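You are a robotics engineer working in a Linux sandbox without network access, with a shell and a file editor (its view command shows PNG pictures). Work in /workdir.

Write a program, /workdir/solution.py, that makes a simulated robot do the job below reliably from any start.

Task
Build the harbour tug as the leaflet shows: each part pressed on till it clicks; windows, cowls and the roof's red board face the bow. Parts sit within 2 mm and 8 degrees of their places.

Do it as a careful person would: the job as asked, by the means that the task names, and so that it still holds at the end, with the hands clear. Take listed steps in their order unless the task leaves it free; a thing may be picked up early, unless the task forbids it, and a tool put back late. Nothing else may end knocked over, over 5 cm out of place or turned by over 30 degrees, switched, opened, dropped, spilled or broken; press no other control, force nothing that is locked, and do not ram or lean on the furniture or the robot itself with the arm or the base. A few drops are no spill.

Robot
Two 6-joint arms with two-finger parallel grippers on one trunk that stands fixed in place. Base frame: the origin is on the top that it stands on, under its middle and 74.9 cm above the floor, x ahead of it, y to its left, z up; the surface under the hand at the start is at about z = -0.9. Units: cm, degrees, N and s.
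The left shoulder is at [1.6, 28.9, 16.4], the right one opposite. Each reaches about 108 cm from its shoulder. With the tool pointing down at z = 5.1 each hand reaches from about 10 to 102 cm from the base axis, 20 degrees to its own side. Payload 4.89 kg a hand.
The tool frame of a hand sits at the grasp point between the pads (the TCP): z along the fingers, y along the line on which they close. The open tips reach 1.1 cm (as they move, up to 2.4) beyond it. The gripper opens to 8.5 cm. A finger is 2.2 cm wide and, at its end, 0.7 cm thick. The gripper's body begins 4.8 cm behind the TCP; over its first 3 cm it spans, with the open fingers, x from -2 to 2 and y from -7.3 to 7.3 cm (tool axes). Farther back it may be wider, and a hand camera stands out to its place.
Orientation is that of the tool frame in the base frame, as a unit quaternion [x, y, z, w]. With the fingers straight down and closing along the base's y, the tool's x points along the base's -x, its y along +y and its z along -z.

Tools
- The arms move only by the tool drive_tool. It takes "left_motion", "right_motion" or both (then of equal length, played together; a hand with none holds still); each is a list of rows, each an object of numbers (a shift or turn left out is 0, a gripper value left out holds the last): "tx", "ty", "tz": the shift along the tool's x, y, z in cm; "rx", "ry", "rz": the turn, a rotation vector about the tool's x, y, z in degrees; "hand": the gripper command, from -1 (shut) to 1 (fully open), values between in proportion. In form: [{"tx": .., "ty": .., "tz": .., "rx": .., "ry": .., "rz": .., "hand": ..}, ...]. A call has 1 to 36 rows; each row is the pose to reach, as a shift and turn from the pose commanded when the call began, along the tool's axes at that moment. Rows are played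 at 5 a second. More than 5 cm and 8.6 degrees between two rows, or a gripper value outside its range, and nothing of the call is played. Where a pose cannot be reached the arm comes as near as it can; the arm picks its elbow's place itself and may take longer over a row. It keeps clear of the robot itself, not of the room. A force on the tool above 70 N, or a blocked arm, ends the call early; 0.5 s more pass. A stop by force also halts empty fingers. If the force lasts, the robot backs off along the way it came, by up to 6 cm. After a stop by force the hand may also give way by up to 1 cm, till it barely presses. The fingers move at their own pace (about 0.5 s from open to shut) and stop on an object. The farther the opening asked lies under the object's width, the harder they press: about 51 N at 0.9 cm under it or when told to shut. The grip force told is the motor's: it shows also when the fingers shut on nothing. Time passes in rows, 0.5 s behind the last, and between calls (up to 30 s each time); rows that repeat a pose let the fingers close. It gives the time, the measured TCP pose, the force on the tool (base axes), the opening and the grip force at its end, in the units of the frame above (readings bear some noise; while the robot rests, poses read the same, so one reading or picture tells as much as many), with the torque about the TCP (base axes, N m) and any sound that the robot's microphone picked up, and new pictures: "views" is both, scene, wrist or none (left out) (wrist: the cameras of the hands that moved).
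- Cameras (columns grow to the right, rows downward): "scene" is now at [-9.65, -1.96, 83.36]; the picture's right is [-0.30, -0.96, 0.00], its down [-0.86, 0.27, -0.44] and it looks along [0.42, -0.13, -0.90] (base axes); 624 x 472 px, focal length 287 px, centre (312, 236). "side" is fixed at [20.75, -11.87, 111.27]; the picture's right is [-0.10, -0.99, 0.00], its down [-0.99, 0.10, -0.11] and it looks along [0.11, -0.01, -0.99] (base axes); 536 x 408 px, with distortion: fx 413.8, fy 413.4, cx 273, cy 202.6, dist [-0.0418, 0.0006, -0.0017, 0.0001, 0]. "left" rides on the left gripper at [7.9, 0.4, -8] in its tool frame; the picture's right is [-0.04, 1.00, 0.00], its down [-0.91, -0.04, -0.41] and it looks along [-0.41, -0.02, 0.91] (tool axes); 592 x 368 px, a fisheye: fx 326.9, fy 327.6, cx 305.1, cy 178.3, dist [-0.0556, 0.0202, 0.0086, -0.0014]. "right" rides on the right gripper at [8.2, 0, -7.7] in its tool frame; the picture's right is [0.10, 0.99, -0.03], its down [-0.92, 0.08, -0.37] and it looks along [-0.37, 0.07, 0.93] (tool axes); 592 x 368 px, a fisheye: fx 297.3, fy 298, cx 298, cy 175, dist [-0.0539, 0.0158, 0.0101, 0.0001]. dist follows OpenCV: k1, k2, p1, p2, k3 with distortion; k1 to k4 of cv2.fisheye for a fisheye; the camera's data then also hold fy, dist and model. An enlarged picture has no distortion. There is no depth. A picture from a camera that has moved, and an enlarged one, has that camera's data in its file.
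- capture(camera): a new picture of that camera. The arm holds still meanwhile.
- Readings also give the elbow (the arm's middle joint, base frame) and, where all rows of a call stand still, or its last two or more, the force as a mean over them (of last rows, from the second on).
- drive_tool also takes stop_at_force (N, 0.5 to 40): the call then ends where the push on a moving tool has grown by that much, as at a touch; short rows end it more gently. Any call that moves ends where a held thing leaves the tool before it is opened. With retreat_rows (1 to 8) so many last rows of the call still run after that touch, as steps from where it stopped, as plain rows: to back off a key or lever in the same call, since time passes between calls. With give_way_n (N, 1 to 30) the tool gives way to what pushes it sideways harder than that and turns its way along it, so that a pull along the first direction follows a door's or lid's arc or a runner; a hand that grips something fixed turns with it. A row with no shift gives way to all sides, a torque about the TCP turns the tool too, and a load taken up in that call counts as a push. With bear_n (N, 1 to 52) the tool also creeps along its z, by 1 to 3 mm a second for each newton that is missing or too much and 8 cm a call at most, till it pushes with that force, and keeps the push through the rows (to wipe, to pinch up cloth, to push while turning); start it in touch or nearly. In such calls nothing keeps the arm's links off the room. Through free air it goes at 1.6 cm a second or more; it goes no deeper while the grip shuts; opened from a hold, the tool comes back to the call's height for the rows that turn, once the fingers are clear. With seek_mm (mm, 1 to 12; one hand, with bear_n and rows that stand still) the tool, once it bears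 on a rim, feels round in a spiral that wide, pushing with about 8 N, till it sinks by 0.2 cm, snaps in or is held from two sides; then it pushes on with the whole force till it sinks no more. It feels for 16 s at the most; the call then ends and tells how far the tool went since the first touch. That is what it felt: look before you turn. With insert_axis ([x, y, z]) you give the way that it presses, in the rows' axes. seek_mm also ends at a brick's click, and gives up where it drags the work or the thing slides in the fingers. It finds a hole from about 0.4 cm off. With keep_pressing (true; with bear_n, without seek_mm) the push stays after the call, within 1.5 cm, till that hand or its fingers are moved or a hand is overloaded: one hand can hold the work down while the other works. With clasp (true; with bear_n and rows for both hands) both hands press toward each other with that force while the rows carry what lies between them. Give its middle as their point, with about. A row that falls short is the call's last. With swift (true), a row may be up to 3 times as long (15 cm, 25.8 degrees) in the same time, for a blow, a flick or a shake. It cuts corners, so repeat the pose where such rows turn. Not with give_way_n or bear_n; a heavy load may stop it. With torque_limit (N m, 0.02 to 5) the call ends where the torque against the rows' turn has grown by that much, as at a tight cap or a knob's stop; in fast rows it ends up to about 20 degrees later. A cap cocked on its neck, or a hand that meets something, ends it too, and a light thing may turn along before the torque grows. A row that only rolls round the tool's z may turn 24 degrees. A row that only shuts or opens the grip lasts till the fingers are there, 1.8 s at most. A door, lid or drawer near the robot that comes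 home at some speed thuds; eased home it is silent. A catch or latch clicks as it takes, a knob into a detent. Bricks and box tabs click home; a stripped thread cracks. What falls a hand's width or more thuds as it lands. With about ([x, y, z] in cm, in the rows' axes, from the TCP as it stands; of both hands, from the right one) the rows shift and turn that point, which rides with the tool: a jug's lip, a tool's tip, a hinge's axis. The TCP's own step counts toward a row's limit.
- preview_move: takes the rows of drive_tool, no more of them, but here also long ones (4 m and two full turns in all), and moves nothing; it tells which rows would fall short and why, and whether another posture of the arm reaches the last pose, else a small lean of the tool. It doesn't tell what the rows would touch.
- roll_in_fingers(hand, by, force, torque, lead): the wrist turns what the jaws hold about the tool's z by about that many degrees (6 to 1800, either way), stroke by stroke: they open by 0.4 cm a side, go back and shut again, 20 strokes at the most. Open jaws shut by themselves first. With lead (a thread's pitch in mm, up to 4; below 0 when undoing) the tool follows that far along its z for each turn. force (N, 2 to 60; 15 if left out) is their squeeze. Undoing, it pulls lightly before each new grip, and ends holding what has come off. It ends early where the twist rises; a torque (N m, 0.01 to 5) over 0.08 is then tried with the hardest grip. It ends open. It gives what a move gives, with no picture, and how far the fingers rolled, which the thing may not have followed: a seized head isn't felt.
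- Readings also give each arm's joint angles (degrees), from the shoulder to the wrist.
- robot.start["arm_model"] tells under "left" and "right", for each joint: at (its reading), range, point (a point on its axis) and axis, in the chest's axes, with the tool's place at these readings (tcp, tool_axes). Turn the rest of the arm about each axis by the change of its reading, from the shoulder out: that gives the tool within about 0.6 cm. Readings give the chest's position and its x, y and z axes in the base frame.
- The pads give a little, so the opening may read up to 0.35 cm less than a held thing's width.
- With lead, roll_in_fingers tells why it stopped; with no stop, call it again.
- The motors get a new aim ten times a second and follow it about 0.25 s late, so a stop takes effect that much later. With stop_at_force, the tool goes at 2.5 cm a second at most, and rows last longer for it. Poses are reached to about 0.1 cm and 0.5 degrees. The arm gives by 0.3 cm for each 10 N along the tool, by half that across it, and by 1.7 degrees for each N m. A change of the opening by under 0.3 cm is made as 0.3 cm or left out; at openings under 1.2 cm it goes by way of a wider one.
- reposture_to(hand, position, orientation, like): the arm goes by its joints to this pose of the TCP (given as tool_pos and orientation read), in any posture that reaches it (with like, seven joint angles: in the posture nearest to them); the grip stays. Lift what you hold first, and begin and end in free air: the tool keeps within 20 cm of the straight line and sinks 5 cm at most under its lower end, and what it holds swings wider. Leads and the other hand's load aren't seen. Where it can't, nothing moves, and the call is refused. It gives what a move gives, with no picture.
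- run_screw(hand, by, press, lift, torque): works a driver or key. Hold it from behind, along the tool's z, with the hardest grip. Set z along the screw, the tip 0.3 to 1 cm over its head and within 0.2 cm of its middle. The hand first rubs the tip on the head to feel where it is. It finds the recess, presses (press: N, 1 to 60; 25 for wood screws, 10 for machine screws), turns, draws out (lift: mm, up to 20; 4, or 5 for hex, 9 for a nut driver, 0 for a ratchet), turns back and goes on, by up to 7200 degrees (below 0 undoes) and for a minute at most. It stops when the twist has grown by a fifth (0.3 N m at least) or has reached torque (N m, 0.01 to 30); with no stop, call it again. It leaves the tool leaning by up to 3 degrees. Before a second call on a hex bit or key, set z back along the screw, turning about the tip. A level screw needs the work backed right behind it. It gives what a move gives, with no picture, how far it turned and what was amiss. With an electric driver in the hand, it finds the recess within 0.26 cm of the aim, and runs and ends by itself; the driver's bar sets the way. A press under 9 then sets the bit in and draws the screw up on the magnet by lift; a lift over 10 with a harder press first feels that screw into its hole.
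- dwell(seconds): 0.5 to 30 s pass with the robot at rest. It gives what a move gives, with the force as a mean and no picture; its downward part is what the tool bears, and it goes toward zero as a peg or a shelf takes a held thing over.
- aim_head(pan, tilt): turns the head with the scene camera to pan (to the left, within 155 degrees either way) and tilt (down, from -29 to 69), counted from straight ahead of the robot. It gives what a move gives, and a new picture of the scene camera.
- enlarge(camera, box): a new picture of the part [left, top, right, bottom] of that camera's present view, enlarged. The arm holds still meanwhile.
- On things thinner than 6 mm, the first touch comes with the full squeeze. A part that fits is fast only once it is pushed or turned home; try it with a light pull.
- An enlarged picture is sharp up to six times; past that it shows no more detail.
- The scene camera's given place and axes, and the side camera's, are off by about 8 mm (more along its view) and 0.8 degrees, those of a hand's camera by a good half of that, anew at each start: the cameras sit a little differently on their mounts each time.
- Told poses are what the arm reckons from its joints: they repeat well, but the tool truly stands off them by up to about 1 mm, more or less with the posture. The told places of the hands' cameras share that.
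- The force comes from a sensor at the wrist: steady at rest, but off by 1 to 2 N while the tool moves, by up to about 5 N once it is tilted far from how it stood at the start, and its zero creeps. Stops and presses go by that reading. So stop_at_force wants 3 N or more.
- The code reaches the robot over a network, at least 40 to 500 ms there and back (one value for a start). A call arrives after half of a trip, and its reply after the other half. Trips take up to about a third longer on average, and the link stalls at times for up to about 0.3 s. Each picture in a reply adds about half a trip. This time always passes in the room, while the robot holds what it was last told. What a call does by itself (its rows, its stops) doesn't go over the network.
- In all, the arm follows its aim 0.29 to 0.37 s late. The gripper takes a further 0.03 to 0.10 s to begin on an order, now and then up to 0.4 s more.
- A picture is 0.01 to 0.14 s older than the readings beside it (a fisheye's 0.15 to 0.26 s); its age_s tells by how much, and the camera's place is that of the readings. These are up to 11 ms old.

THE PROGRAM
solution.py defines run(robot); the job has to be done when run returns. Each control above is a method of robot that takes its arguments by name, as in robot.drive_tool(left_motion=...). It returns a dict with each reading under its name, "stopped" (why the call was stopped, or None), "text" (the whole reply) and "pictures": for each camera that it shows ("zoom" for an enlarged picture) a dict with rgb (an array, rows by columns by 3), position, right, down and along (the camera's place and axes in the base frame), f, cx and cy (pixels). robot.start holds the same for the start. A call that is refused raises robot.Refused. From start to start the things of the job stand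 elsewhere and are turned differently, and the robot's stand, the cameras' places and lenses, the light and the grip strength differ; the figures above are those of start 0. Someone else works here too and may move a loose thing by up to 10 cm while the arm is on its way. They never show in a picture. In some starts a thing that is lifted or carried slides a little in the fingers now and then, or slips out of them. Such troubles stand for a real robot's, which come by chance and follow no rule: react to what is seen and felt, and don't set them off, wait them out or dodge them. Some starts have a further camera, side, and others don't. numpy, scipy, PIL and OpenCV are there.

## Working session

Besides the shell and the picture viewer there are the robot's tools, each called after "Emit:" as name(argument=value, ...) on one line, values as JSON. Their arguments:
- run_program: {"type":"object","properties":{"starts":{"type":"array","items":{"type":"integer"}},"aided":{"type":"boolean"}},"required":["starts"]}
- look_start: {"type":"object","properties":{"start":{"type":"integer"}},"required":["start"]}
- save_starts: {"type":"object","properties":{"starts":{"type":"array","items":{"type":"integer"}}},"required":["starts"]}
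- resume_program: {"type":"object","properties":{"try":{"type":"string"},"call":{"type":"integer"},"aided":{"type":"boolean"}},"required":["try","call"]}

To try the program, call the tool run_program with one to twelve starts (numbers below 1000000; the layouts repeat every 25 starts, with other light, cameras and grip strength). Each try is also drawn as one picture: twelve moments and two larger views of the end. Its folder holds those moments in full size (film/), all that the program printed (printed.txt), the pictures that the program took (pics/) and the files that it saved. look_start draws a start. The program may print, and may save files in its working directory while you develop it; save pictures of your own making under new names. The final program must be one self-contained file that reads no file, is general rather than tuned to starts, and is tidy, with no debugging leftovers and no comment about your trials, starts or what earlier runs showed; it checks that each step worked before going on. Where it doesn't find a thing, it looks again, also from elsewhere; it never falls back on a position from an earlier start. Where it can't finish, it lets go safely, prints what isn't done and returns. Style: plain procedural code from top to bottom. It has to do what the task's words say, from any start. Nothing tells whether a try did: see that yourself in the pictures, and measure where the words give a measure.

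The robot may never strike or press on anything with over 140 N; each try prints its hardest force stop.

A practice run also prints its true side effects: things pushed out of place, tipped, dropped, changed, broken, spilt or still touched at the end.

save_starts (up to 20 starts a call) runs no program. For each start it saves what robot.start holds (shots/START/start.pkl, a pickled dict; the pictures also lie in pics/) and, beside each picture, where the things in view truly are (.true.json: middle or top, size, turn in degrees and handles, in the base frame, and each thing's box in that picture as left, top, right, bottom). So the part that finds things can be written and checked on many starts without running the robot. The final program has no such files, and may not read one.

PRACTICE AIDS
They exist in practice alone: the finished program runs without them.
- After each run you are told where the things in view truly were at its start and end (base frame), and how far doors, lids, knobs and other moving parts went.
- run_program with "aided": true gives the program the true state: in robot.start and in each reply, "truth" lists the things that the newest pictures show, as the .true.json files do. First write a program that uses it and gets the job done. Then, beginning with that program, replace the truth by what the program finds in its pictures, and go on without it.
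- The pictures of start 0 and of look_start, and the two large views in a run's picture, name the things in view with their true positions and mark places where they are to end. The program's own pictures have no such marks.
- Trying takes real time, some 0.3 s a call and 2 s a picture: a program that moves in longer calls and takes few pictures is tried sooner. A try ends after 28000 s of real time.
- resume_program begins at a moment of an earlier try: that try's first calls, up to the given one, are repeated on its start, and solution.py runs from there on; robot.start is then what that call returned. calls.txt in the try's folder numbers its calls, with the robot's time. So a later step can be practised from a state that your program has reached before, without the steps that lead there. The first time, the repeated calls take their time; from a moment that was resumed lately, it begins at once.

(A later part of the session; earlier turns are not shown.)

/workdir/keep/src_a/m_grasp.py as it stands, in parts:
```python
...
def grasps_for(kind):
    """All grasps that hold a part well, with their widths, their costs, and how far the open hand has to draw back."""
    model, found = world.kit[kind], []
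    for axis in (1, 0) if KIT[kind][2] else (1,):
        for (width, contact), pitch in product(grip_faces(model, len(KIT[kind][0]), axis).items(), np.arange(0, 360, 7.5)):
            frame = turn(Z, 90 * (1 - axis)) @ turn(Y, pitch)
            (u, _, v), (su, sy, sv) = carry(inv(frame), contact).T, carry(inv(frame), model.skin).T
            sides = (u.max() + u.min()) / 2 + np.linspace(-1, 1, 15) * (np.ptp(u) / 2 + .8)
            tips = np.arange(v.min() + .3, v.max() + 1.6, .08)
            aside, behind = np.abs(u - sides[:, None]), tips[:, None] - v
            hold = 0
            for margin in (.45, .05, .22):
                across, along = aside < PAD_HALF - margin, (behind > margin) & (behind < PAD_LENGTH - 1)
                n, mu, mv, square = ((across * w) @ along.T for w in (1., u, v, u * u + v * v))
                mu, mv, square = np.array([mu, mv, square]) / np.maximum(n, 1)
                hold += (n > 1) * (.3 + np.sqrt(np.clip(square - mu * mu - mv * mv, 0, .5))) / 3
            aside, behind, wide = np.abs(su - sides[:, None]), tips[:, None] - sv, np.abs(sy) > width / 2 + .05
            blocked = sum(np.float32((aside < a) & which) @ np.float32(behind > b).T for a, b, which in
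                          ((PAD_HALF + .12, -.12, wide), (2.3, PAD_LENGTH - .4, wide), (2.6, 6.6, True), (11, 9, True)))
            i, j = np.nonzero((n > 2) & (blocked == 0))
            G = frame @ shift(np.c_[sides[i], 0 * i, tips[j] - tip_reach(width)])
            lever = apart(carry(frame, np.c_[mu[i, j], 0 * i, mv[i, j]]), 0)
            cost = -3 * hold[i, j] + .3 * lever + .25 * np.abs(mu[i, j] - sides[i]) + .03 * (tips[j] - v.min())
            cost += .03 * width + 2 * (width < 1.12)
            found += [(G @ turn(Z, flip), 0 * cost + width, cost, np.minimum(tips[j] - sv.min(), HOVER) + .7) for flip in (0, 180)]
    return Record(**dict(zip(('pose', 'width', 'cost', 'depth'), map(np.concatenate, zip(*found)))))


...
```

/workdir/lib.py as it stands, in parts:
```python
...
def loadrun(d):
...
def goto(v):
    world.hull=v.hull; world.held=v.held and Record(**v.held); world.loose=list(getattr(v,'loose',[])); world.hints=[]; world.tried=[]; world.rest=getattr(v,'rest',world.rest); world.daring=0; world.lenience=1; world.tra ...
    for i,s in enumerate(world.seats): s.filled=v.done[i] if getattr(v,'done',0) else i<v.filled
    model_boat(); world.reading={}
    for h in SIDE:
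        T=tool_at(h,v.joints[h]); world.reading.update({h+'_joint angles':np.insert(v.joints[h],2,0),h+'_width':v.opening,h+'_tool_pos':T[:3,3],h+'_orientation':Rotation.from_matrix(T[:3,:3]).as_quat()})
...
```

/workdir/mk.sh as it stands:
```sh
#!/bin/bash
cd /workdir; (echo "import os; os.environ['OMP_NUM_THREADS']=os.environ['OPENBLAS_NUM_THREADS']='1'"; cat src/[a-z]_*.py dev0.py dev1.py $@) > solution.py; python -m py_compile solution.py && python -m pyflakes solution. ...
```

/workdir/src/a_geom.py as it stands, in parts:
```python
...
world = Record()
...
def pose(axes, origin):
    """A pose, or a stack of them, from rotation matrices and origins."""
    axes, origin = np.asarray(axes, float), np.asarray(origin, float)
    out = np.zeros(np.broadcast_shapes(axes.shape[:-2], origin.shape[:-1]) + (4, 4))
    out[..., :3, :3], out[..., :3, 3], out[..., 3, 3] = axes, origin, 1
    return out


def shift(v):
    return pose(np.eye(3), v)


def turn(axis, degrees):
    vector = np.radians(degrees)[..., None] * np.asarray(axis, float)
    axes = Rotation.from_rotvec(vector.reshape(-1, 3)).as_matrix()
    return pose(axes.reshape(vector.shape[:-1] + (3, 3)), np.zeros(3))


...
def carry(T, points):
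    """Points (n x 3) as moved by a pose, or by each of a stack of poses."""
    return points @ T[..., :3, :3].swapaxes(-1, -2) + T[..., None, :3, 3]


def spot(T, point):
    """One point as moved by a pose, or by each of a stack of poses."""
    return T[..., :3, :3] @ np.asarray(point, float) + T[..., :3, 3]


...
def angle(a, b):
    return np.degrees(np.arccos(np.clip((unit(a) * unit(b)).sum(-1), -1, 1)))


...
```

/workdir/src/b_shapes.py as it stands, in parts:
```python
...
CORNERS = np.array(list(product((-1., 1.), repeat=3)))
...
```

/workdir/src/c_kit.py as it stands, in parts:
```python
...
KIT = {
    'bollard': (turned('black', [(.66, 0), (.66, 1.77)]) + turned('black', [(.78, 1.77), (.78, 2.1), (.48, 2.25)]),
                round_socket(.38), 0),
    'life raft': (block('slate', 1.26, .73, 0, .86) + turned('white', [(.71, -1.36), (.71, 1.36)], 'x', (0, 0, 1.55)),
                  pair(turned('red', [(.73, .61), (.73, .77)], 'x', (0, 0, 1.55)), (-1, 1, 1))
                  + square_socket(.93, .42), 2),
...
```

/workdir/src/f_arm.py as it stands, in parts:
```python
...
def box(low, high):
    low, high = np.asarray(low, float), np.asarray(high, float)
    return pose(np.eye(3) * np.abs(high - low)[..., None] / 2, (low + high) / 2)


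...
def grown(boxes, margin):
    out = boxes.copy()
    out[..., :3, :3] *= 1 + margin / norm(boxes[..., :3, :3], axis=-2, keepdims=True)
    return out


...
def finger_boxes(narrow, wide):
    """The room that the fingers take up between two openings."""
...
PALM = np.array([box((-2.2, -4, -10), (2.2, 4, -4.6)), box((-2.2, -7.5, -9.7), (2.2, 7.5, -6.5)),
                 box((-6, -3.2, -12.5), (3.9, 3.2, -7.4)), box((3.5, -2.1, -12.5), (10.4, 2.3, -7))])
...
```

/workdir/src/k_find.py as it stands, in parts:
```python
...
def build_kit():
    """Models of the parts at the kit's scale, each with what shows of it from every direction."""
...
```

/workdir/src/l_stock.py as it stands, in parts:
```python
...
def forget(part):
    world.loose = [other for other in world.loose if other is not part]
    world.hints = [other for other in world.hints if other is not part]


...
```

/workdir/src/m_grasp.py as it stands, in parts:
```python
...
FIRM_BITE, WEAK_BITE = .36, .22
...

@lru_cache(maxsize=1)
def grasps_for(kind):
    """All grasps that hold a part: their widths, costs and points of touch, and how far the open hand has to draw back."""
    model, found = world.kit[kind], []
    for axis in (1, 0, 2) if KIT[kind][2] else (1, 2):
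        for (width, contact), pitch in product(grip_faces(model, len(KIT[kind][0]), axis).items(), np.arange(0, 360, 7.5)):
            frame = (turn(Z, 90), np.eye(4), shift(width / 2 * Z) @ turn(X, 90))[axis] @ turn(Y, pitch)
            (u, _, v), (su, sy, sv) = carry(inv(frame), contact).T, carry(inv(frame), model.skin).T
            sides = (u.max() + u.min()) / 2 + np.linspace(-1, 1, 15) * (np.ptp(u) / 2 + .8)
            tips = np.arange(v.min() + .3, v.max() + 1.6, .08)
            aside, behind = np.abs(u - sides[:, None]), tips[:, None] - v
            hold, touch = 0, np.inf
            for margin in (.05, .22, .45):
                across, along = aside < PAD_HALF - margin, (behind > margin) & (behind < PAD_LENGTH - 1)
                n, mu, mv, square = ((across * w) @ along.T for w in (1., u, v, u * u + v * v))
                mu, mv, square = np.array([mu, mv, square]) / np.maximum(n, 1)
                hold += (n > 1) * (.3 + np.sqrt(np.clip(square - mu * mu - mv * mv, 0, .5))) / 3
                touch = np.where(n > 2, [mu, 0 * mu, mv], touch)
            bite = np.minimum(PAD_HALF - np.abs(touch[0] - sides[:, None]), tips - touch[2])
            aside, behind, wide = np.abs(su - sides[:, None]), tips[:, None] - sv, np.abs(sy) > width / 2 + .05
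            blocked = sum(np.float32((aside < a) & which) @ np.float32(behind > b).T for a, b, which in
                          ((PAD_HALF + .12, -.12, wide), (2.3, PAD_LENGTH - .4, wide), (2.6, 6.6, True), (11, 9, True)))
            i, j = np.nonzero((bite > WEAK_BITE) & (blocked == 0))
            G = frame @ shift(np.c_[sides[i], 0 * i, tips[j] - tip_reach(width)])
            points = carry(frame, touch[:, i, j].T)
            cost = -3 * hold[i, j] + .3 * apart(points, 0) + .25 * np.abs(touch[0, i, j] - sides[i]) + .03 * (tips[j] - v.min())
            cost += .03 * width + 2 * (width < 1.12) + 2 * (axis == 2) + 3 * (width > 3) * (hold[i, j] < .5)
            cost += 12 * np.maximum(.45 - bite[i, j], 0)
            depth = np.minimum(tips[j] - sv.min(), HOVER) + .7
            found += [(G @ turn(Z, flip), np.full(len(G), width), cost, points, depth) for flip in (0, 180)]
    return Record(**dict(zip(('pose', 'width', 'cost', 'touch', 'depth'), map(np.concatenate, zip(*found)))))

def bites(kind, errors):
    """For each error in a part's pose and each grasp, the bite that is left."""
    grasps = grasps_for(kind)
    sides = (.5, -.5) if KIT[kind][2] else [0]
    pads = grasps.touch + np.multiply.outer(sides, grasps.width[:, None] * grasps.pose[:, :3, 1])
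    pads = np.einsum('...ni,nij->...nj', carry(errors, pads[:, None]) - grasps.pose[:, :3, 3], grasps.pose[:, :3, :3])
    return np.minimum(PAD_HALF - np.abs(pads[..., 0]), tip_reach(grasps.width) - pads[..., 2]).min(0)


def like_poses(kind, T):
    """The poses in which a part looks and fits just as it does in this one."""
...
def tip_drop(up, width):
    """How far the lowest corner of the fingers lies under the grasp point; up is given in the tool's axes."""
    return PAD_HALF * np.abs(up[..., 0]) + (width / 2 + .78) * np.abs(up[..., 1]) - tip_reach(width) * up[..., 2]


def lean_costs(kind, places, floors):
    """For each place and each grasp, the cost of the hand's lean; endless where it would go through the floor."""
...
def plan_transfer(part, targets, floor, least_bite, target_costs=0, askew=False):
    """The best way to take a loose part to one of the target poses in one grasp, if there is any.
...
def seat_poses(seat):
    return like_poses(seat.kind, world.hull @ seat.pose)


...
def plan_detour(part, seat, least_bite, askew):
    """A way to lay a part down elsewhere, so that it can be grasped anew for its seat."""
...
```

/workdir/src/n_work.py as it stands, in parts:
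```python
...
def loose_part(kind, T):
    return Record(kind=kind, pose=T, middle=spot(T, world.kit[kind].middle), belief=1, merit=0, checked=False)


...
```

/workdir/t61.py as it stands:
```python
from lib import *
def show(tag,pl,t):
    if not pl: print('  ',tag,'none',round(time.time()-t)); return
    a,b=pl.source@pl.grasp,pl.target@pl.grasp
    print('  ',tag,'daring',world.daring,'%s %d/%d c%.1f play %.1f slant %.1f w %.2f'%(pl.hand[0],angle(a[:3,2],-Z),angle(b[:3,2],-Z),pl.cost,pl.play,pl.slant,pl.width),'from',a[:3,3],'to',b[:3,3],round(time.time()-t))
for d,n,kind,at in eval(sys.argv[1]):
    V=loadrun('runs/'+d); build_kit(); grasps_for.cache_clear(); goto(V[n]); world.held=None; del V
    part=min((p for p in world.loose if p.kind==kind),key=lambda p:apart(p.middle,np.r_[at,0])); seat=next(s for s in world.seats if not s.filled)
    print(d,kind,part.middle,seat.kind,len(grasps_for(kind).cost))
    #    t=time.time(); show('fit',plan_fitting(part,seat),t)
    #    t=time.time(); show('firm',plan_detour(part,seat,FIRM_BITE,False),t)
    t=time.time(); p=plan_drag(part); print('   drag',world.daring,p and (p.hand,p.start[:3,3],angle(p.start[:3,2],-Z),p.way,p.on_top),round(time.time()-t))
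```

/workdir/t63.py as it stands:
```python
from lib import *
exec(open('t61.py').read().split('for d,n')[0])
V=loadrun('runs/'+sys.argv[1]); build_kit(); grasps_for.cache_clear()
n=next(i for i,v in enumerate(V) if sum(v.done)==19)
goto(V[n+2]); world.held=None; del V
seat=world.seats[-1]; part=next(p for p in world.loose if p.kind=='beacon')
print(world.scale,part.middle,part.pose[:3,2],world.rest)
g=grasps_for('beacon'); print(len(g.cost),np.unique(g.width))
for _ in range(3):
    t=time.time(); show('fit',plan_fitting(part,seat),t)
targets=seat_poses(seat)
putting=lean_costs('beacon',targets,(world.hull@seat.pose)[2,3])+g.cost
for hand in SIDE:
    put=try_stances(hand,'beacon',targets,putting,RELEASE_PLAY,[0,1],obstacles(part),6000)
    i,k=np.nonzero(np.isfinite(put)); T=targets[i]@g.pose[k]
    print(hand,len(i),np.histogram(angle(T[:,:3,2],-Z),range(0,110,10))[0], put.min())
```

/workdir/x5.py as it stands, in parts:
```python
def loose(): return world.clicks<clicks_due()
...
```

```bash
cd /workdir && export OMP_NUM_THREADS=1 && grep -h "PLAN.*beacon" runs/043_start171/out.txt runs/053_*/out.txt | cut -c1-200 | head -30; cat > t64.py <<'EOF'
exec(open('t63.py').read().split('for _ in range(3)')[0])
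for _ in range(5):
    targets, floor = seat_poses(seat), (world.hull @ seat.pose)[2, 3]
    t=time.time(); show('firm',plan_transfer(part, targets, floor, FIRM_BITE),t); show('weak',plan_transfer(part, targets, floor, WEAK_BITE),t)
    p=plan_detour(part,seat,FIRM_BITE,False); show('detour',p,t); print('      up',p.target[:3,2])
    forget(part); part=loose_part('beacon',shift(-.15*Z)@p.target); world.loose.append(part)
print([ (r[2,2].round(2), spot(r,world.kit['beacon'].middle)[2].round(2)) for r in world.kit['beacon'].rests])
EOF
python t64.py 043_start171
```

```text
PLAN fit none beacon [ 43.84 -14.87   0.49] [ 0.99 -0.17  0.02]
PLAN detour beacon [ 43.84 -14.87   0.49] up [ 0.99 -0.17  0.02] r 1/1 c3.0 play 1.2 slant 0.0 w 1.32 from [ 44.27 -14.62   2.47] to [ 43.99 -18.82   3.63]
PLAN fit none beacon [ 44.07 -18.37   0.49] [ 0.99 -0.17 -0.01]
PLAN detour beacon [ 44.07 -18.37   0.49] up [ 0.99 -0.17 -0.01] r 60/29v c1.2 play 1.2 slant 0.0 w 1.32 from [ 44.52 -16.87   2.18] to [ 45.32 -19.55   2.6 ]
PLAN fit beacon [ 44.16 -18.32   0.88] up [0. 0. 1.] r 0/0 c-0.8 play 1.2 slant 0.0 w 1.32 from [ 43.72 -18.19   2.53] to [30.54 -2.08 12.59]
PLAN fit none beacon [ 21.19 -30.96   0.79] [0.16 0.99 0.01]
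PLAN detour beacon [ 21.19 -30.96   0.79] up [0.16 0.99 0.01] r 37/37 c6.9 play 1.2 slant 0.0 w 2.24 from [ 21.74 -30.46   2.87] to [ 24.54 -29.6    4.04]
PLAN detour beacon [ 24.51 -30.3    0.8 ] up [0.15 0.99 0.01] r 29/29 c5.3 play 1.2 slant 0.0 w 1.40 from [ 24.75 -30.32   2.86] to [ 24.73 -30.36   4.02]
PLAN fit beacon [ 24.51 -30.3    0.8 ] up [0.15 0.99 0.01] r 14/75v c5.3 play 1.2 slant 0.0 w 1.40 from [ 25.38 -30.36   2.84] to [29.08 -1.55 12.75]
PLAN fit none beacon [ 41.01 -39.93   0.51] [0.44 0.9  0.01]
PLAN detour beacon [ 41.01 -39.93   0.51] up [0.44 0.9  0.01] r 8/8 c4.3 play 1.2 slant 0.0 w 1.35 from [ 40.46 -39.93   2.51] to [ 42.47 -33.51   4.51]
PLAN detour beacon [ 41.96 -33.27   1.35] up [ 0.9  -0.45 -0.02] r 0/0 c3.0 play 1.2 slant 0.0 w 1.35 from [ 42.27 -33.58   3.34] to [ 42.39 -33.43   4.51]
PLAN fit beacon [ 41.96 -33.27   1.35] up [ 0.9  -0.45 -0.02] r 15/74v c5.4 play 1.2 slant 0.0 w 1.35 from [ 41.43 -32.75   3.41] to [28.   -4.18 12.79]
PLAN fit none beacon [ 19.04 -37.37  -0.17] [-0.89  0.46  0.01]
PLAN detour beacon [ 19.04 -37.37  -0.17] up [-0.89  0.46  0.01] r 35/45 c7.8 play 1.2 slant 0.0 w 2.16 from [ 19.38 -36.98   2.01] to [ 24.92 -38.33   3.98]
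PLAN fit none beacon [ 23.94 -37.42   0.75] [-0.9   0.45 -0.01]
PLAN detour beacon [ 23.94 -37.42   0.75] up [-0.9   0.45 -0.01] r 45/45 c6.2 play 1.2 slant 0.0 w 1.34 from [ 24.4  -36.87   2.66] to [ 24.96 -37.68   3.81]
PLAN detour beacon [ 24.2  -37.72   0.75] up [-0.88  0.47 -0.01] r 22/22v c6.7 play 1.2 slant 0.0 w 1.34 from [ 23.59 -37.77   2.88] to [ 23.85 -38.22   4.04]
PLAN fit beacon [ 24.2  -37.72   0.75] up [-0.88  0.47 -0.01] r 15/75 c5.7 play 1.2 slant 0.0 w 1.34 from [ 24.93 -37.66   2.82] to [ 31.59 -12.1   12.07]
PLAN detour beacon [ 46.43 -34.28   1.19] up [ 0.43 -0.9  -0.  ] r 0/0 c2.9 play 1.2 slant 0.0 w 1.34 from [ 46.46 -34.73   3.18] to [ 42.97 -39.06   4.32]
PLAN fit beacon [ 46.43 -34.28   1.19] up [ 0.43 -0.9  -0.  ] r 15/75 c4.9 play 1.2 slant 0.0 w 1.34 from [ 46.4  -33.56   3.26] to [ 30.79 -20.36  12.47]
PLAN fit none beacon [ 31.07 -41.94   0.44] [0.99 0.14 0.04]
PLAN detour beacon [ 31.07 -41.94   0.44] up [0.99 0.14 0.04] r 9/7 c4.5 play 1.2 slant 0.0 w 1.42 from [ 31.13 -41.75   2.41] to [ 31.84 -37.85   3.46]
PLAN fit beacon [ 31.65 -37.77   1.34] up [ 0.99  0.16 -0.02] r 61/29v c3.8 play 1.2 slant 0.0 w 1.42 from [ 31.39 -36.13   2.89] to [27.2  -7.59 14.23]
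PLAN detour beacon [ 16.81 -16.53  -0.03] up [0.98 0.18 0.01] r 7/7v c6.5 play 1.2 slant 0.0 w 1.41 from [ 16.19 -15.75   1.95] to [ 11.7  -14.75   3.08]
PLAN fit beacon [ 16.81 -16.53  -0.03] up [0.98 0.18 0.01] r 14/74 c4.6 play 0.6 slant 0.0 w 1.41 from [ 16.26 -15.84   2.  ] to [ 29.04 -23.39  12.94]
PLAN fit none beacon [ 17.   -16.48  -0.06] [0.99 0.15 0.01]
PLAN detour beacon [ 17.   -16.48  -0.06] up [0.99 0.15 0.01] r 0/22v c8.1 play 0.6 slant 0.0 w 2.27 from [ 16.34 -17.02   1.78] to [ 10.11 -15.59   2.5 ]
PLAN detour beacon [ 10.72 -15.8   -0.03] up [0.99 0.15 0.03] r 13/13 c3.9 play 1.2 slant 0.0 w 1.41 from [ 10.72 -15.81   1.97] to [ 11.58 -15.76   3.13]
PLAN fit beacon [ 10.72 -15.8   -0.03] up [0.99 0.15 0.03] r 13/74 c5.4 play 1.2 slant 0.0 w 1.41 from [ 10.93 -15.22   1.99] to [ 29.3  -22.94  12.72]
0.9434000004172302 [ 43.844 -14.867   0.489] [-0.864 -0.504  0.021] {'left': array([-28.052, -21.458, 111.099,  89.641,  90.   , -28.052]), 'right': array([-21.901, -46.016, 120.804,  74.788,  90.   , -21.901])}
69192 [1.321 2.123]
   firm none 0
   weak none 0
   detour daring 0 r 1/1 c3.0 play 1.2 slant 0.0 w 1.32 from [ 44.274 -14.617   2.468] to [ 43.985 -18.823   3.634] 2
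      up [0.254 0.967 0.021]
   firm daring 0 r 66/22 c2.9 play 1.2 slant 0.0 w 1.32 from [ 44.543 -16.702   2.92 ] to [30.629 -3.003 12.662] 0
   weak daring 0 r 66/22 c2.9 play 1.2 slant 0.0 w 1.32 from [ 44.543 -16.702   2.92 ] to [30.629 -3.003 12.662] 0
   detour daring 0 r 66/22 c1.4 play 1.2 slant 0.0 w 1.32 from [ 44.524 -16.773   2.888] to [ 42.762 -18.342   2.696] 2
      up [ 0. -0.  1.]
   firm daring 0 r 0/0 c-0.9 play 1.2 slant 0.0 w 1.32 from [ 44.435 -18.665   2.628] to [30.541 -2.084 12.671] 1
   weak daring 0 r 0/0 c-0.8 play 1.2 slant 0.0 w 1.32 from [ 43.716 -18.113   2.548] to [30.541 -2.084 12.591] 1
   detour daring 0 r 0/0 c-1.8 play 1.2 slant 0.0 w 1.32 from [ 44.112 -18.342   2.468] to [ 44.112 -18.342   2.618] 3
      up [-0. -0.  1.]
   firm daring 0 r 0/0 c-0.7 play 1.2 slant 0.0 w 1.32 from [ 43.815 -18.513   2.548] to [30.53  -1.97  12.591] 1
   weak daring 0 r 0/0 c-0.9 play 1.2 slant 0.0 w 1.32 from [ 44.553 -18.46    2.628] to [30.541 -2.084 12.671] 1
   detour daring 0 r 0/0 c-1.8 play 1.2 slant 0.0 w 1.32 from [ 44.112 -18.342   2.468] to [ 44.112 -18.342   2.618] 3
      up [-0.  0.  1.]
   firm daring 0 r 0/0 c-0.9 play 1.2 slant 0.0 w 1.32 from [ 43.67  -18.223   2.628] to [30.541 -2.084 12.671] 1
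   weak daring 0 r 0/0 c-0.8 play 1.2 slant 0.0 w 1.32 from [ 44.516 -18.746   2.708] to [30.552 -2.198 12.751] 1
   detour daring 0 r 0/0 c-1.8 play 1.2 slant 0.0 w 1.32 from [ 44.112 -18.342   2.468] to [ 44.112 -18.342   2.618] 3
      up [-0. -0.  1.]
[(np.float64(0.0), np.float64(0.65)), (np.float64(1.0), np.float64(1.07)), (np.float64(-1.0), np.float64(1.07))]
```

```bash
cd /workdir && ./mk.sh && ls runs | tail -2
```

```text
054_start201
054_start202
```

Emit:
run_program(starts=[196])

```text
start 196: the program ran to its end; ended at 2687 s after 1146 calls; force stops 0; side effects: none; picture: runs/055_start196/film.png
truly, at the start (base frame, cm): deckhouse middle [45.7, 4.9, 1.4], turned 81.0 degrees; towing winch middle [27.2, 32.1, 1.3], turned 67.0 degrees; engine hatch middle [48.2, -8.8, 0.7], turned -18.0 degrees; lifeboat middle [67.3, 34.0, 0.1], turned 130.0 degrees; anchor windlass middle [46.1, -24.1, 0.7], turned 53.0 degrees; wheelhouse middle [18.9, -7.8, 0.6], turned -1.0 degrees; wheelhouse roof middle [47.8, -39.1, 0.3], turned -67.0 degrees; signal mast middle [35.7, 41.9, 0.3], turned -12.0 degrees; roof beacon middle [43.8, -14.9, 0.5], turned 123.0 degrees; smokestack middle [43.7, 17.8, 1.2], turned -152.0 degrees; smokestack crown middle [31.0, 53.6, -0.4], turned -118.0 degrees; bollard middle [49.4, 52.6, -0.3], turned -16.0 degrees; bollard middle [18.4, 40.7, -0.3], turned 166.0 degrees; bollard middle [36.0, -21.4, 0.5], turned -60.0 degrees; life raft middle [19.6, 26.4, -0.3], turned 70.0 degrees; life raft middle [19.7, -23.7, -0.3], turned 87.0 degrees
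truly, at the end (base frame, cm): deckhouse middle [30.7, 4.0, 5.3], turned -91.0 degrees; towing winch middle [30.9, 13.5, 5.2], turned 89.0 degrees; engine hatch middle [31.0, 17.7, 4.6], turned 89.0 degrees; lifeboat middle [31.0, 17.7, 6.0], turned 88.0 degrees; anchor windlass middle [30.5, -5.6, 4.9], turned 88.0 degrees; wheelhouse middle [30.6, -0.3, 7.9], turned -91.0 degrees; wheelhouse roof middle [30.6, -0.3, 9.7], turned -92.0 degrees; signal mast middle [30.6, 1.1, 13.8], turned -92.0 degrees; roof beacon middle [44.1, -18.4, 0.5], turned -12.0 degrees; smokestack middle [30.7, 5.1, 8.5], turned -44.0 degrees; smokestack crown middle [30.7, 5.1, 10.7], turned 60.0 degrees; bollard middle [29.4, 21.4, 4.8], turned -178.0 degrees; bollard middle [32.9, 21.3, 4.8], turned 95.0 degrees; bollard middle [30.4, -9.0, 4.8], turned 2.0 degrees; life raft middle [35.0, 8.0, 4.8], turned 89.0 degrees; life raft middle [26.6, 8.2, 4.8], turned -92.0 degrees
Trying again: the windlass slipped out of the fingers.
Trying again: the winch does not sit well between the fingers.
Not finished: the beacon could not be fitted. Not fitted: beacon.
```

```bash
cd /workdir && grep -h "PLAN.*beacon" runs/055_start196/out.txt | cut -c1-200 | head -16
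```

```text
PLAN fit none beacon [ 43.87 -14.88   0.46] [-0.72 -0.69  0.  ]
PLAN detour beacon [ 43.87 -14.88   0.46] up [-0.72 -0.69  0.  ] r 0/0 c3.0 play 1.2 slant 0.0 w 1.32 from [ 44.25 -14.64   2.45] to [ 43.97 -18.85   3.61]
PLAN fit none beacon [ 44.05 -18.36   0.48] [-0.71 -0.71 -0.02]
PLAN detour beacon [ 44.05 -18.36   0.48] up [-0.71 -0.71 -0.02] r 1/1 c3.0 play 1.2 slant 0.0 w 1.32 from [ 43.96 -18.77   2.48] to [ 43.98 -18.8    3.62]
PLAN fit none beacon [ 44.27 -18.45   0.41] [-0.69 -0.72  0.01]
PLAN detour beacon [ 44.27 -18.45   0.41] up [-0.69 -0.72  0.01] l 0/0 c3.8 play 1.2 slant 0.0 w 1.32 from [ 44.17 -18.92   2.4 ] to [ 43.96 -18.86   3.62]
PLAN fit none beacon [ 44.22 -18.47   0.44] [-0.7  -0.71  0.01]
PLAN detour beacon [ 44.22 -18.47   0.44] up [-0.7  -0.71  0.01] l 0/0 c3.7 play 1.2 slant 0.0 w 1.32 from [ 44.1  -18.93   2.42] to [ 43.96 -18.85   3.61]
PLAN fit none beacon [ 44.3  -18.57   0.42] [-0.72 -0.7   0.01]
PLAN detour beacon [ 44.3  -18.57   0.42] up [-0.72 -0.7   0.01] r 0/0 c4.3 play 1.2 slant 0.0 w 1.32 from [ 44.18 -19.03   2.4 ] to [ 43.61 -18.28   3.61]
PLAN fit none beacon [ 44.04 -18.38   0.44] [-0.7  -0.71  0.  ]
PLAN detour beacon [ 44.04 -18.38   0.44] up [-0.7  -0.71  0.  ] r 0/0 c3.2 play 1.2 slant 0.0 w 1.32 from [ 43.59 -18.27   2.43] to [ 43.62 -18.29   3.61]
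PLAN fit none beacon [ 44.08 -18.55   0.46] [-0.7  -0.72  0.01]
PLAN detour beacon [ 44.08 -18.55   0.46] up [-0.7  -0.72  0.01] l 0/0 c3.8 play 1.2 slant 0.0 w 1.32 from [ 43.6  -18.44   2.44] to [ 43.6  -18.29   3.62]
PLAN fit none beacon [ 44.08 -18.29   0.45] [-0.69 -0.72  0.01]
PLAN detour beacon [ 44.08 -18.29   0.45] up [-0.69 -0.72  0.01] l 0/0 c3.8 play 1.2 slant 0.0 w 1.32 from [ 43.61 -18.16   2.43] to [ 43.83 -17.98   3.62]
```

```bash
cd /workdir && export OMP_NUM_THREADS=1 && cat > t65.py <<'EOF'
from lib import *
V=loadrun('runs/055_start196'); print(world.scale); goto(V[-4]); del V
kinds=sys.argv[1].split(',') if len(sys.argv)>1 else list(KIT)
z0=carry(world.board,CORNERS)[:,2].max()
floor=box([(-50,-50,z0-2)],[(50,50,z0)])
def ok(kind,T,play,roof=False):
    g=grasps_for(kind); c=np.isfinite(lean_costs(kind,T[None],z0)[0])
    if roof: return c
    for w in np.unique(g.width):
        k=np.flatnonzero(c&(g.width==w))
        load=np.concatenate([finger_boxes(w,w+play),grown(PALM,.3)])
        pts=carry(load,CORNERS).reshape(-1,3); U=(T@g.pose[k])[:,2]
        c[k]=((U[:,:3]@pts.T).min(1)+U[:,3]>z0+.06)&(U[:,3]-13*U[:,2]>z0+5.4)
    return c
for scale in (.92,.935,world.scale,.95,.98,1.01):
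    world.scale=scale; build_kit()
    for kind in kinds:
        grasps_for.cache_clear(); m=world.kit[kind]; g=grasps_for(kind); b=bites(kind,np.eye(4)[None])[0]
        up=ok(kind,shift(z0*Z),.6); out=[]
        for r in m.rests:
            if r[2,2]>.99 or r[2,2]<-.9: continue
            T=like_poses(kind,shift(z0*Z)@r)[0]; c=ok(kind,T,.55)&up
            out.append('%s:%d/%d'%(r[2,:3].round(1),(c&(b>FIRM_BITE)).sum(),c.sum()))
            if len(kinds)<3: out.append(str(np.unique(angle((T@g.pose[c])[:,:3,2],-Z).round(),return_counts=True)))
        print('%.3f'%scale,kind,len(b),' '.join(out))
EOF
python t65.py | sort -k2,3 -s | grep -v "^0.95\|^1.01" | cut -c1-200
```

```text
0.9442810798734549
0.920 beacon 68060 [ 1.  -0.2  0. ]:0/0
0.935 beacon 68984 [-0.5  0.9  0. ]:0/0
0.944 beacon 69208 [-0.7 -0.7  0. ]:0/0
0.980 beacon 69968 [0.9 0.5 0. ]:0/0
0.920 bollard 71976 [ 1.  -0.2  0.1]:9/52
0.935 bollard 72562 [-0.9  0.5  0.1]:10/59
0.944 bollard 72812 [0.5 0.9 0.1]:13/63
0.980 bollard 74062 [-0.2  1.   0.1]:20/67
0.920 cowl 88586 [-1.  0.  0.]:1/20 [ 1.  0. -0.]:0/6
0.944 cowl 89556 [-1.  0.  0.]:2/29 [ 1. -0. -0.]:0/9
0.935 cowl 89840 [-1.  0.  0.]:1/23 [ 1.  0. -0.]:0/7
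0.980 cowl 91778 [-1. -0.  0.]:6/39 [ 1.  0. -0.]:1/12
0.920 crown 100412 [-1.   0.2  0. ]:15/41
0.935 crown 100588 [-0.9  0.5  0. ]:19/51
0.944 crown 101472 [1.  0.2 0. ]:21/55
0.980 crown 103224 [1.  0.2 0. ]:36/72
0.980 deckhouse 113688 [-1.  0.  0.]:2626/2907 [1. 0. 0.]:1307/1509
0.944 deckhouse 113762 [-1.  0.  0.]:2448/2743 [1. 0. 0.]:1257/1461
0.920 deckhouse 114012 [-1.  0.  0.]:2311/2648 [1. 0. 0.]:1210/1423
0.935 deckhouse 114426 [-1.  0.  0.]:2415/2716 [1. 0. 0.]:1235/1438
0.920 green light 63688 [-0.7  0.7  0. ]:1/10
0.935 green light 67232 [-0.7  0.7  0. ]:2/12
0.944 green light 67344 [0.9 0.5 0. ]:2/15
0.980 green light 67732 [ 0.7 -0.7  0. ]:2/17
0.920 hatch 204458 [1. 0. 0.]:136/234 [-1.  0.  0.]:136/234 [ 0. -1.  0.]:311/478 [0. 1. 0.]:311/478
0.935 hatch 206742 [1. 0. 0.]:137/243 [-1.  0.  0.]:137/243 [ 0. -1.  0.]:330/494 [0. 1. 0.]:330/494
0.944 hatch 207730 [1. 0. 0.]:150/259 [-1.  0.  0.]:150/259 [ 0. -1.  0.]:339/511 [0. 1. 0.]:339/511
0.980 hatch 211338 [1. 0. 0.]:180/297 [-1.  0.  0.]:180/297 [ 0. -1.  0.]:386/565 [0. 1. 0.]:386/565
0.920 life raft 153828 [0. 1. 0.]:67/150 [ 0. -1.  0.]:67/150 [1. 0. 0.]:228/305 [-1.  0.  0.]:228/305
0.935 life raft 153730 [ 0. -1.  0.]:70/158 [0. 1. 0.]:70/158 [-1.  0.  0.]:246/322 [1. 0. 0.]:246/322
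0.944 life raft 154640 [ 0. -1.  0.]:72/166 [0. 1. 0.]:72/166 [1. 0. 0.]:254/330 [-1.  0.  0.]:254/330
0.980 life raft 157810 [ 0. -1.  0.]:97/202 [0. 1. 0.]:97/202 [1. 0. 0.]:287/383 [-1.  0.  0.]:287/383
0.920 lifeboat 125270 [-1.   0.   0.2]:141/261 [1.  0.  0.2]:121/232
0.944 lifeboat 126418 [-1.   0.   0.2]:164/280 [1.  0.  0.2]:145/253
0.935 lifeboat 126508 [-1.   0.   0.2]:162/290 [1.  0.  0.2]:139/258
0.980 lifeboat 127182 [-1.   0.   0.2]:193/337 [1.  0.  0.2]:167/302
0.920 mast 106708 [ 1.   0.  -0.1]:2/37 [-1.   0.  -0.1]:2/37 [0.  1.  0.2]:384/725 [ 0.  -1.   0.2]:386/728
0.935 mast 107500 [ 1.   0.  -0.1]:5/44 [-1.   0.  -0.1]:5/44 [ 0.  -1.   0.2]:410/773 [0.  1.  0.2]:404/762
0.944 mast 108750 [ 1.   0.  -0.1]:6/48 [-1.   0.  -0.1]:6/47 [0.  1.  0.2]:440/809 [ 0.  -1.   0.2]:439/811
0.980 mast 110800 [-1.   0.  -0.1]:12/61 [ 1.   0.  -0.1]:12/61 [0.  1.  0.2]:528/925 [ 0.  -1.   0.2]:527/925
0.920 red light 63688 [-0.7  0.7  0. ]:1/10
0.935 red light 67232 [-0.7  0.7  0. ]:2/12
0.944 red light 67344 [0.9 0.5 0. ]:2/15
0.980 red light 67732 [ 0.7 -0.7  0. ]:2/17
0.920 roof 216958 [ 0. -1.  0.]:183/329 [1. 0. 0.]:183/329 [-1.  0.  0.]:186/332 [0. 1. 0.]:183/329
0.935 roof 218308 [ 0. -1.  0.]:195/343 [1. 0. 0.]:195/343 [-1.  0.  0.]:196/345 [0. 1. 0.]:195/343
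0.944 roof 219996 [ 0. -1.  0.]:201/353 [1. 0. 0.]:201/353 [-1.  0.  0.]:202/355 [0. 1. 0.]:201/353
0.980 roof 223174 [ 0. -1.  0.]:234/389 [1. 0. 0.]:234/389 [-1.  0.  0.]:235/390 [0. 1. 0.]:234/389
0.980 smokestack 101338 [-0.5 -0.9  0. ]:548/715
0.920 smokestack 99272 [ 1.  -0.2  0. ]:441/596
0.935 smokestack 99534 [ 0.7 -0.7  0. ]:465/609
0.944 smokestack 99630 [-0.2 -1.   0. ]:489/637
0.920 wheelhouse 227534 [0. 1. 0.]:1118/1333 [1. 0. 0.]:1111/1325 [-1.  0.  0.]:1118/1333 [ 0. -1.  0.]:1118/1333
0.935 wheelhouse 230288 [0. 1. 0.]:1180/1394 [1. 0. 0.]:1168/1381 [-1.  0.  0.]:1180/1394 [ 0. -1.  0.]:1180/1394
0.944 wheelhouse 231056 [0. 1. 0.]:1201/1419 [1. 0. 0.]:1192/1410 [-1.  0.  0.]:1201/1419 [ 0. -1.  0.]:1201/1419
0.980 wheelhouse 236734 [0. 1. 0.]:1311/1534 [1. 0. 0.]:1306/1528 [-1.  0.  0.]:1311/1534 [ 0. -1.  0.]:1311/1534
0.920 winch 186598 [ 1.   0.  -0.2]:136/196 [-1.   0.  -0.2]:136/196 [ 0. -1.  0.]:112/265 [0. 1. 0.]:112/265
0.935 winch 188244 [ 1.   0.  -0.2]:148/214 [-1.   0.  -0.2]:148/214 [ 0. -1.  0.]:126/279 [0. 1. 0.]:127/280
0.944 winch 188838 [ 1.   0.  -0.2]:150/220 [-1.   0.  -0.2]:150/220 [ 0. -1.  0.]:133/290 [0. 1. 0.]:134/291
0.980 winch 191370 [ 1.   0.  -0.2]:176/249 [-1.   0.  -0.2]:176/249 [ 0. -1.  0.]:170/350 [0. 1. 0.]:171/351
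0.920 windlass 168804 [ 1.   0.  -0.2]:9/22 [-1.   0.  -0.2]:9/22 [0. 1. 0.]:54/153 [ 0. -1.  0.]:54/153
0.935 windlass 170448 [ 1.   0.  -0.2]:11/25 [-1.   0.  -0.2]:11/25 [0. 1. 0.]:56/162 [ 0. -1.  0.]:56/162
0.944 windlass 170770 [ 1.   0.  -0.2]:12/28 [-1.   0.  -0.2]:12/28 [0. 1. 0.]:57/159 [ 0. -1.  0.]:57/159
0.980 windlass 173310 [ 1.   0.  -0.2]:15/33 [-1.   0.  -0.2]:15/33 [0. 1. 0.]:81/197 [ 0. -1.  0.]:81/197
```

```bash
cd /workdir && export OMP_NUM_THREADS=1 && grep -h "scale" runs/05[3]_*/out.txt runs/04[13]_*/out.txt | head -3 | cut -c1-200; python - <<'EOF'
import pickle,glob
S={}
for d in sorted(glob.glob('runs/053_*')+glob.glob('runs/043_*')+glob.glob('runs/041_start166')):
    D=pickle.load(open(d+'/log.pkl','rb')); S[int(d.split('start')[1])%25]=round(float(D['scale']),3)
print(sorted(S.items(),key=lambda x:x[1]))
EOF
cat > t66.py <<'EOF'
exec(open('t65.py').read().split('for scale in')[0])
import lib
s=open('src/m_grasp.py').read()
s=s[s.index('@lru_cache'):s.index('def bites')].replace('np.linspace(-1, 1, 15)','np.linspace(-1, 1, 61)').replace('1.6, .08','.7, .02').replace('np.arange(0, 360, 7.5)','np.arange(180, 275, 7.5)').replace('bite > WEAK_BITE','bite > .05').replace('else (1, 2)','else (1,)').replace('(1, 0, 2)','(1, 0)').replace('v.min() + .3','v.min() + .1')
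exec(s,vars(lib)); grasps_for=lib.grasps_for
for scale in (.935,1.):
    world.scale=scale; build_kit()
    for kind in kinds:
        grasps_for.cache_clear(); m=world.kit[kind]; g=grasps_for(kind); b=bites(kind,np.eye(4)[None])[0]
        U=g.pose[:,2]; up=U[:,3]-tip_drop(U,g.width)>.07
        r=m.rests[0]; T=like_poses(kind,shift(z0*Z)@r)[0]
        for T in (T,T@turn(Z,180)):
            c=ok(kind,T,.55)&up; a=angle((T@g.pose)[:,:3,2],-Z).round()
            if c.any(): print(scale,kind,[(int(x),float(b[c&(a==x)].max().round(2))) for x in np.unique(a[c])])
EOF
python t66.py "beacon,red light,bollard"
```

```text
[(21, 0.943), (22, 0.951), (16, 0.952), (7, 0.956), (6, 0.958), (20, 0.961), (11, 0.965), (5, 0.967), (17, 0.975), (13, 0.975), (1, 0.981), (12, 0.986), (14, 0.993), (4, 0.997), (0, 1.002), (10, 1.003), (3, 1.006), (24, 1.009), (23, 1.01), (9, 1.01), (15, 1.012), (18, 1.014), (19, 1.017), (8, 1.017), (2, 1.021)]
0.9442810798734549
0.935 beacon [(0, 0.56), (8, 0.37), (15, 0.25), (23, 0.12), (60, 0.18)]
0.935 red light [(1, 0.54), (7, 0.47), (14, 0.33), (22, 0.29), (29, 0.31), (37, 0.3), (44, 0.34), (52, 0.39), (59, 0.4)]
0.935 bollard [(4, 0.62), (11, 0.55), (19, 0.5), (26, 0.48), (34, 0.47), (41, 0.45), (49, 0.46), (56, 0.46), (64, 0.13)]
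1.0 beacon [(0, 0.62), (8, 0.47), (15, 0.29), (23, 0.15), (30, 0.11), (38, 0.1), (45, 0.13), (52, 0.16), (60, 0.32)]
1.0 red light [(1, 0.59), (7, 0.5), (14, 0.35), (22, 0.34), (29, 0.32), (37, 0.36), (44, 0.41), (52, 0.43), (59, 0.43)]
1.0 bollard [(4, 0.66), (11, 0.6), (19, 0.55), (26, 0.52), (34, 0.5), (41, 0.49), (49, 0.49), (56, 0.5), (64, 0.22)]
```

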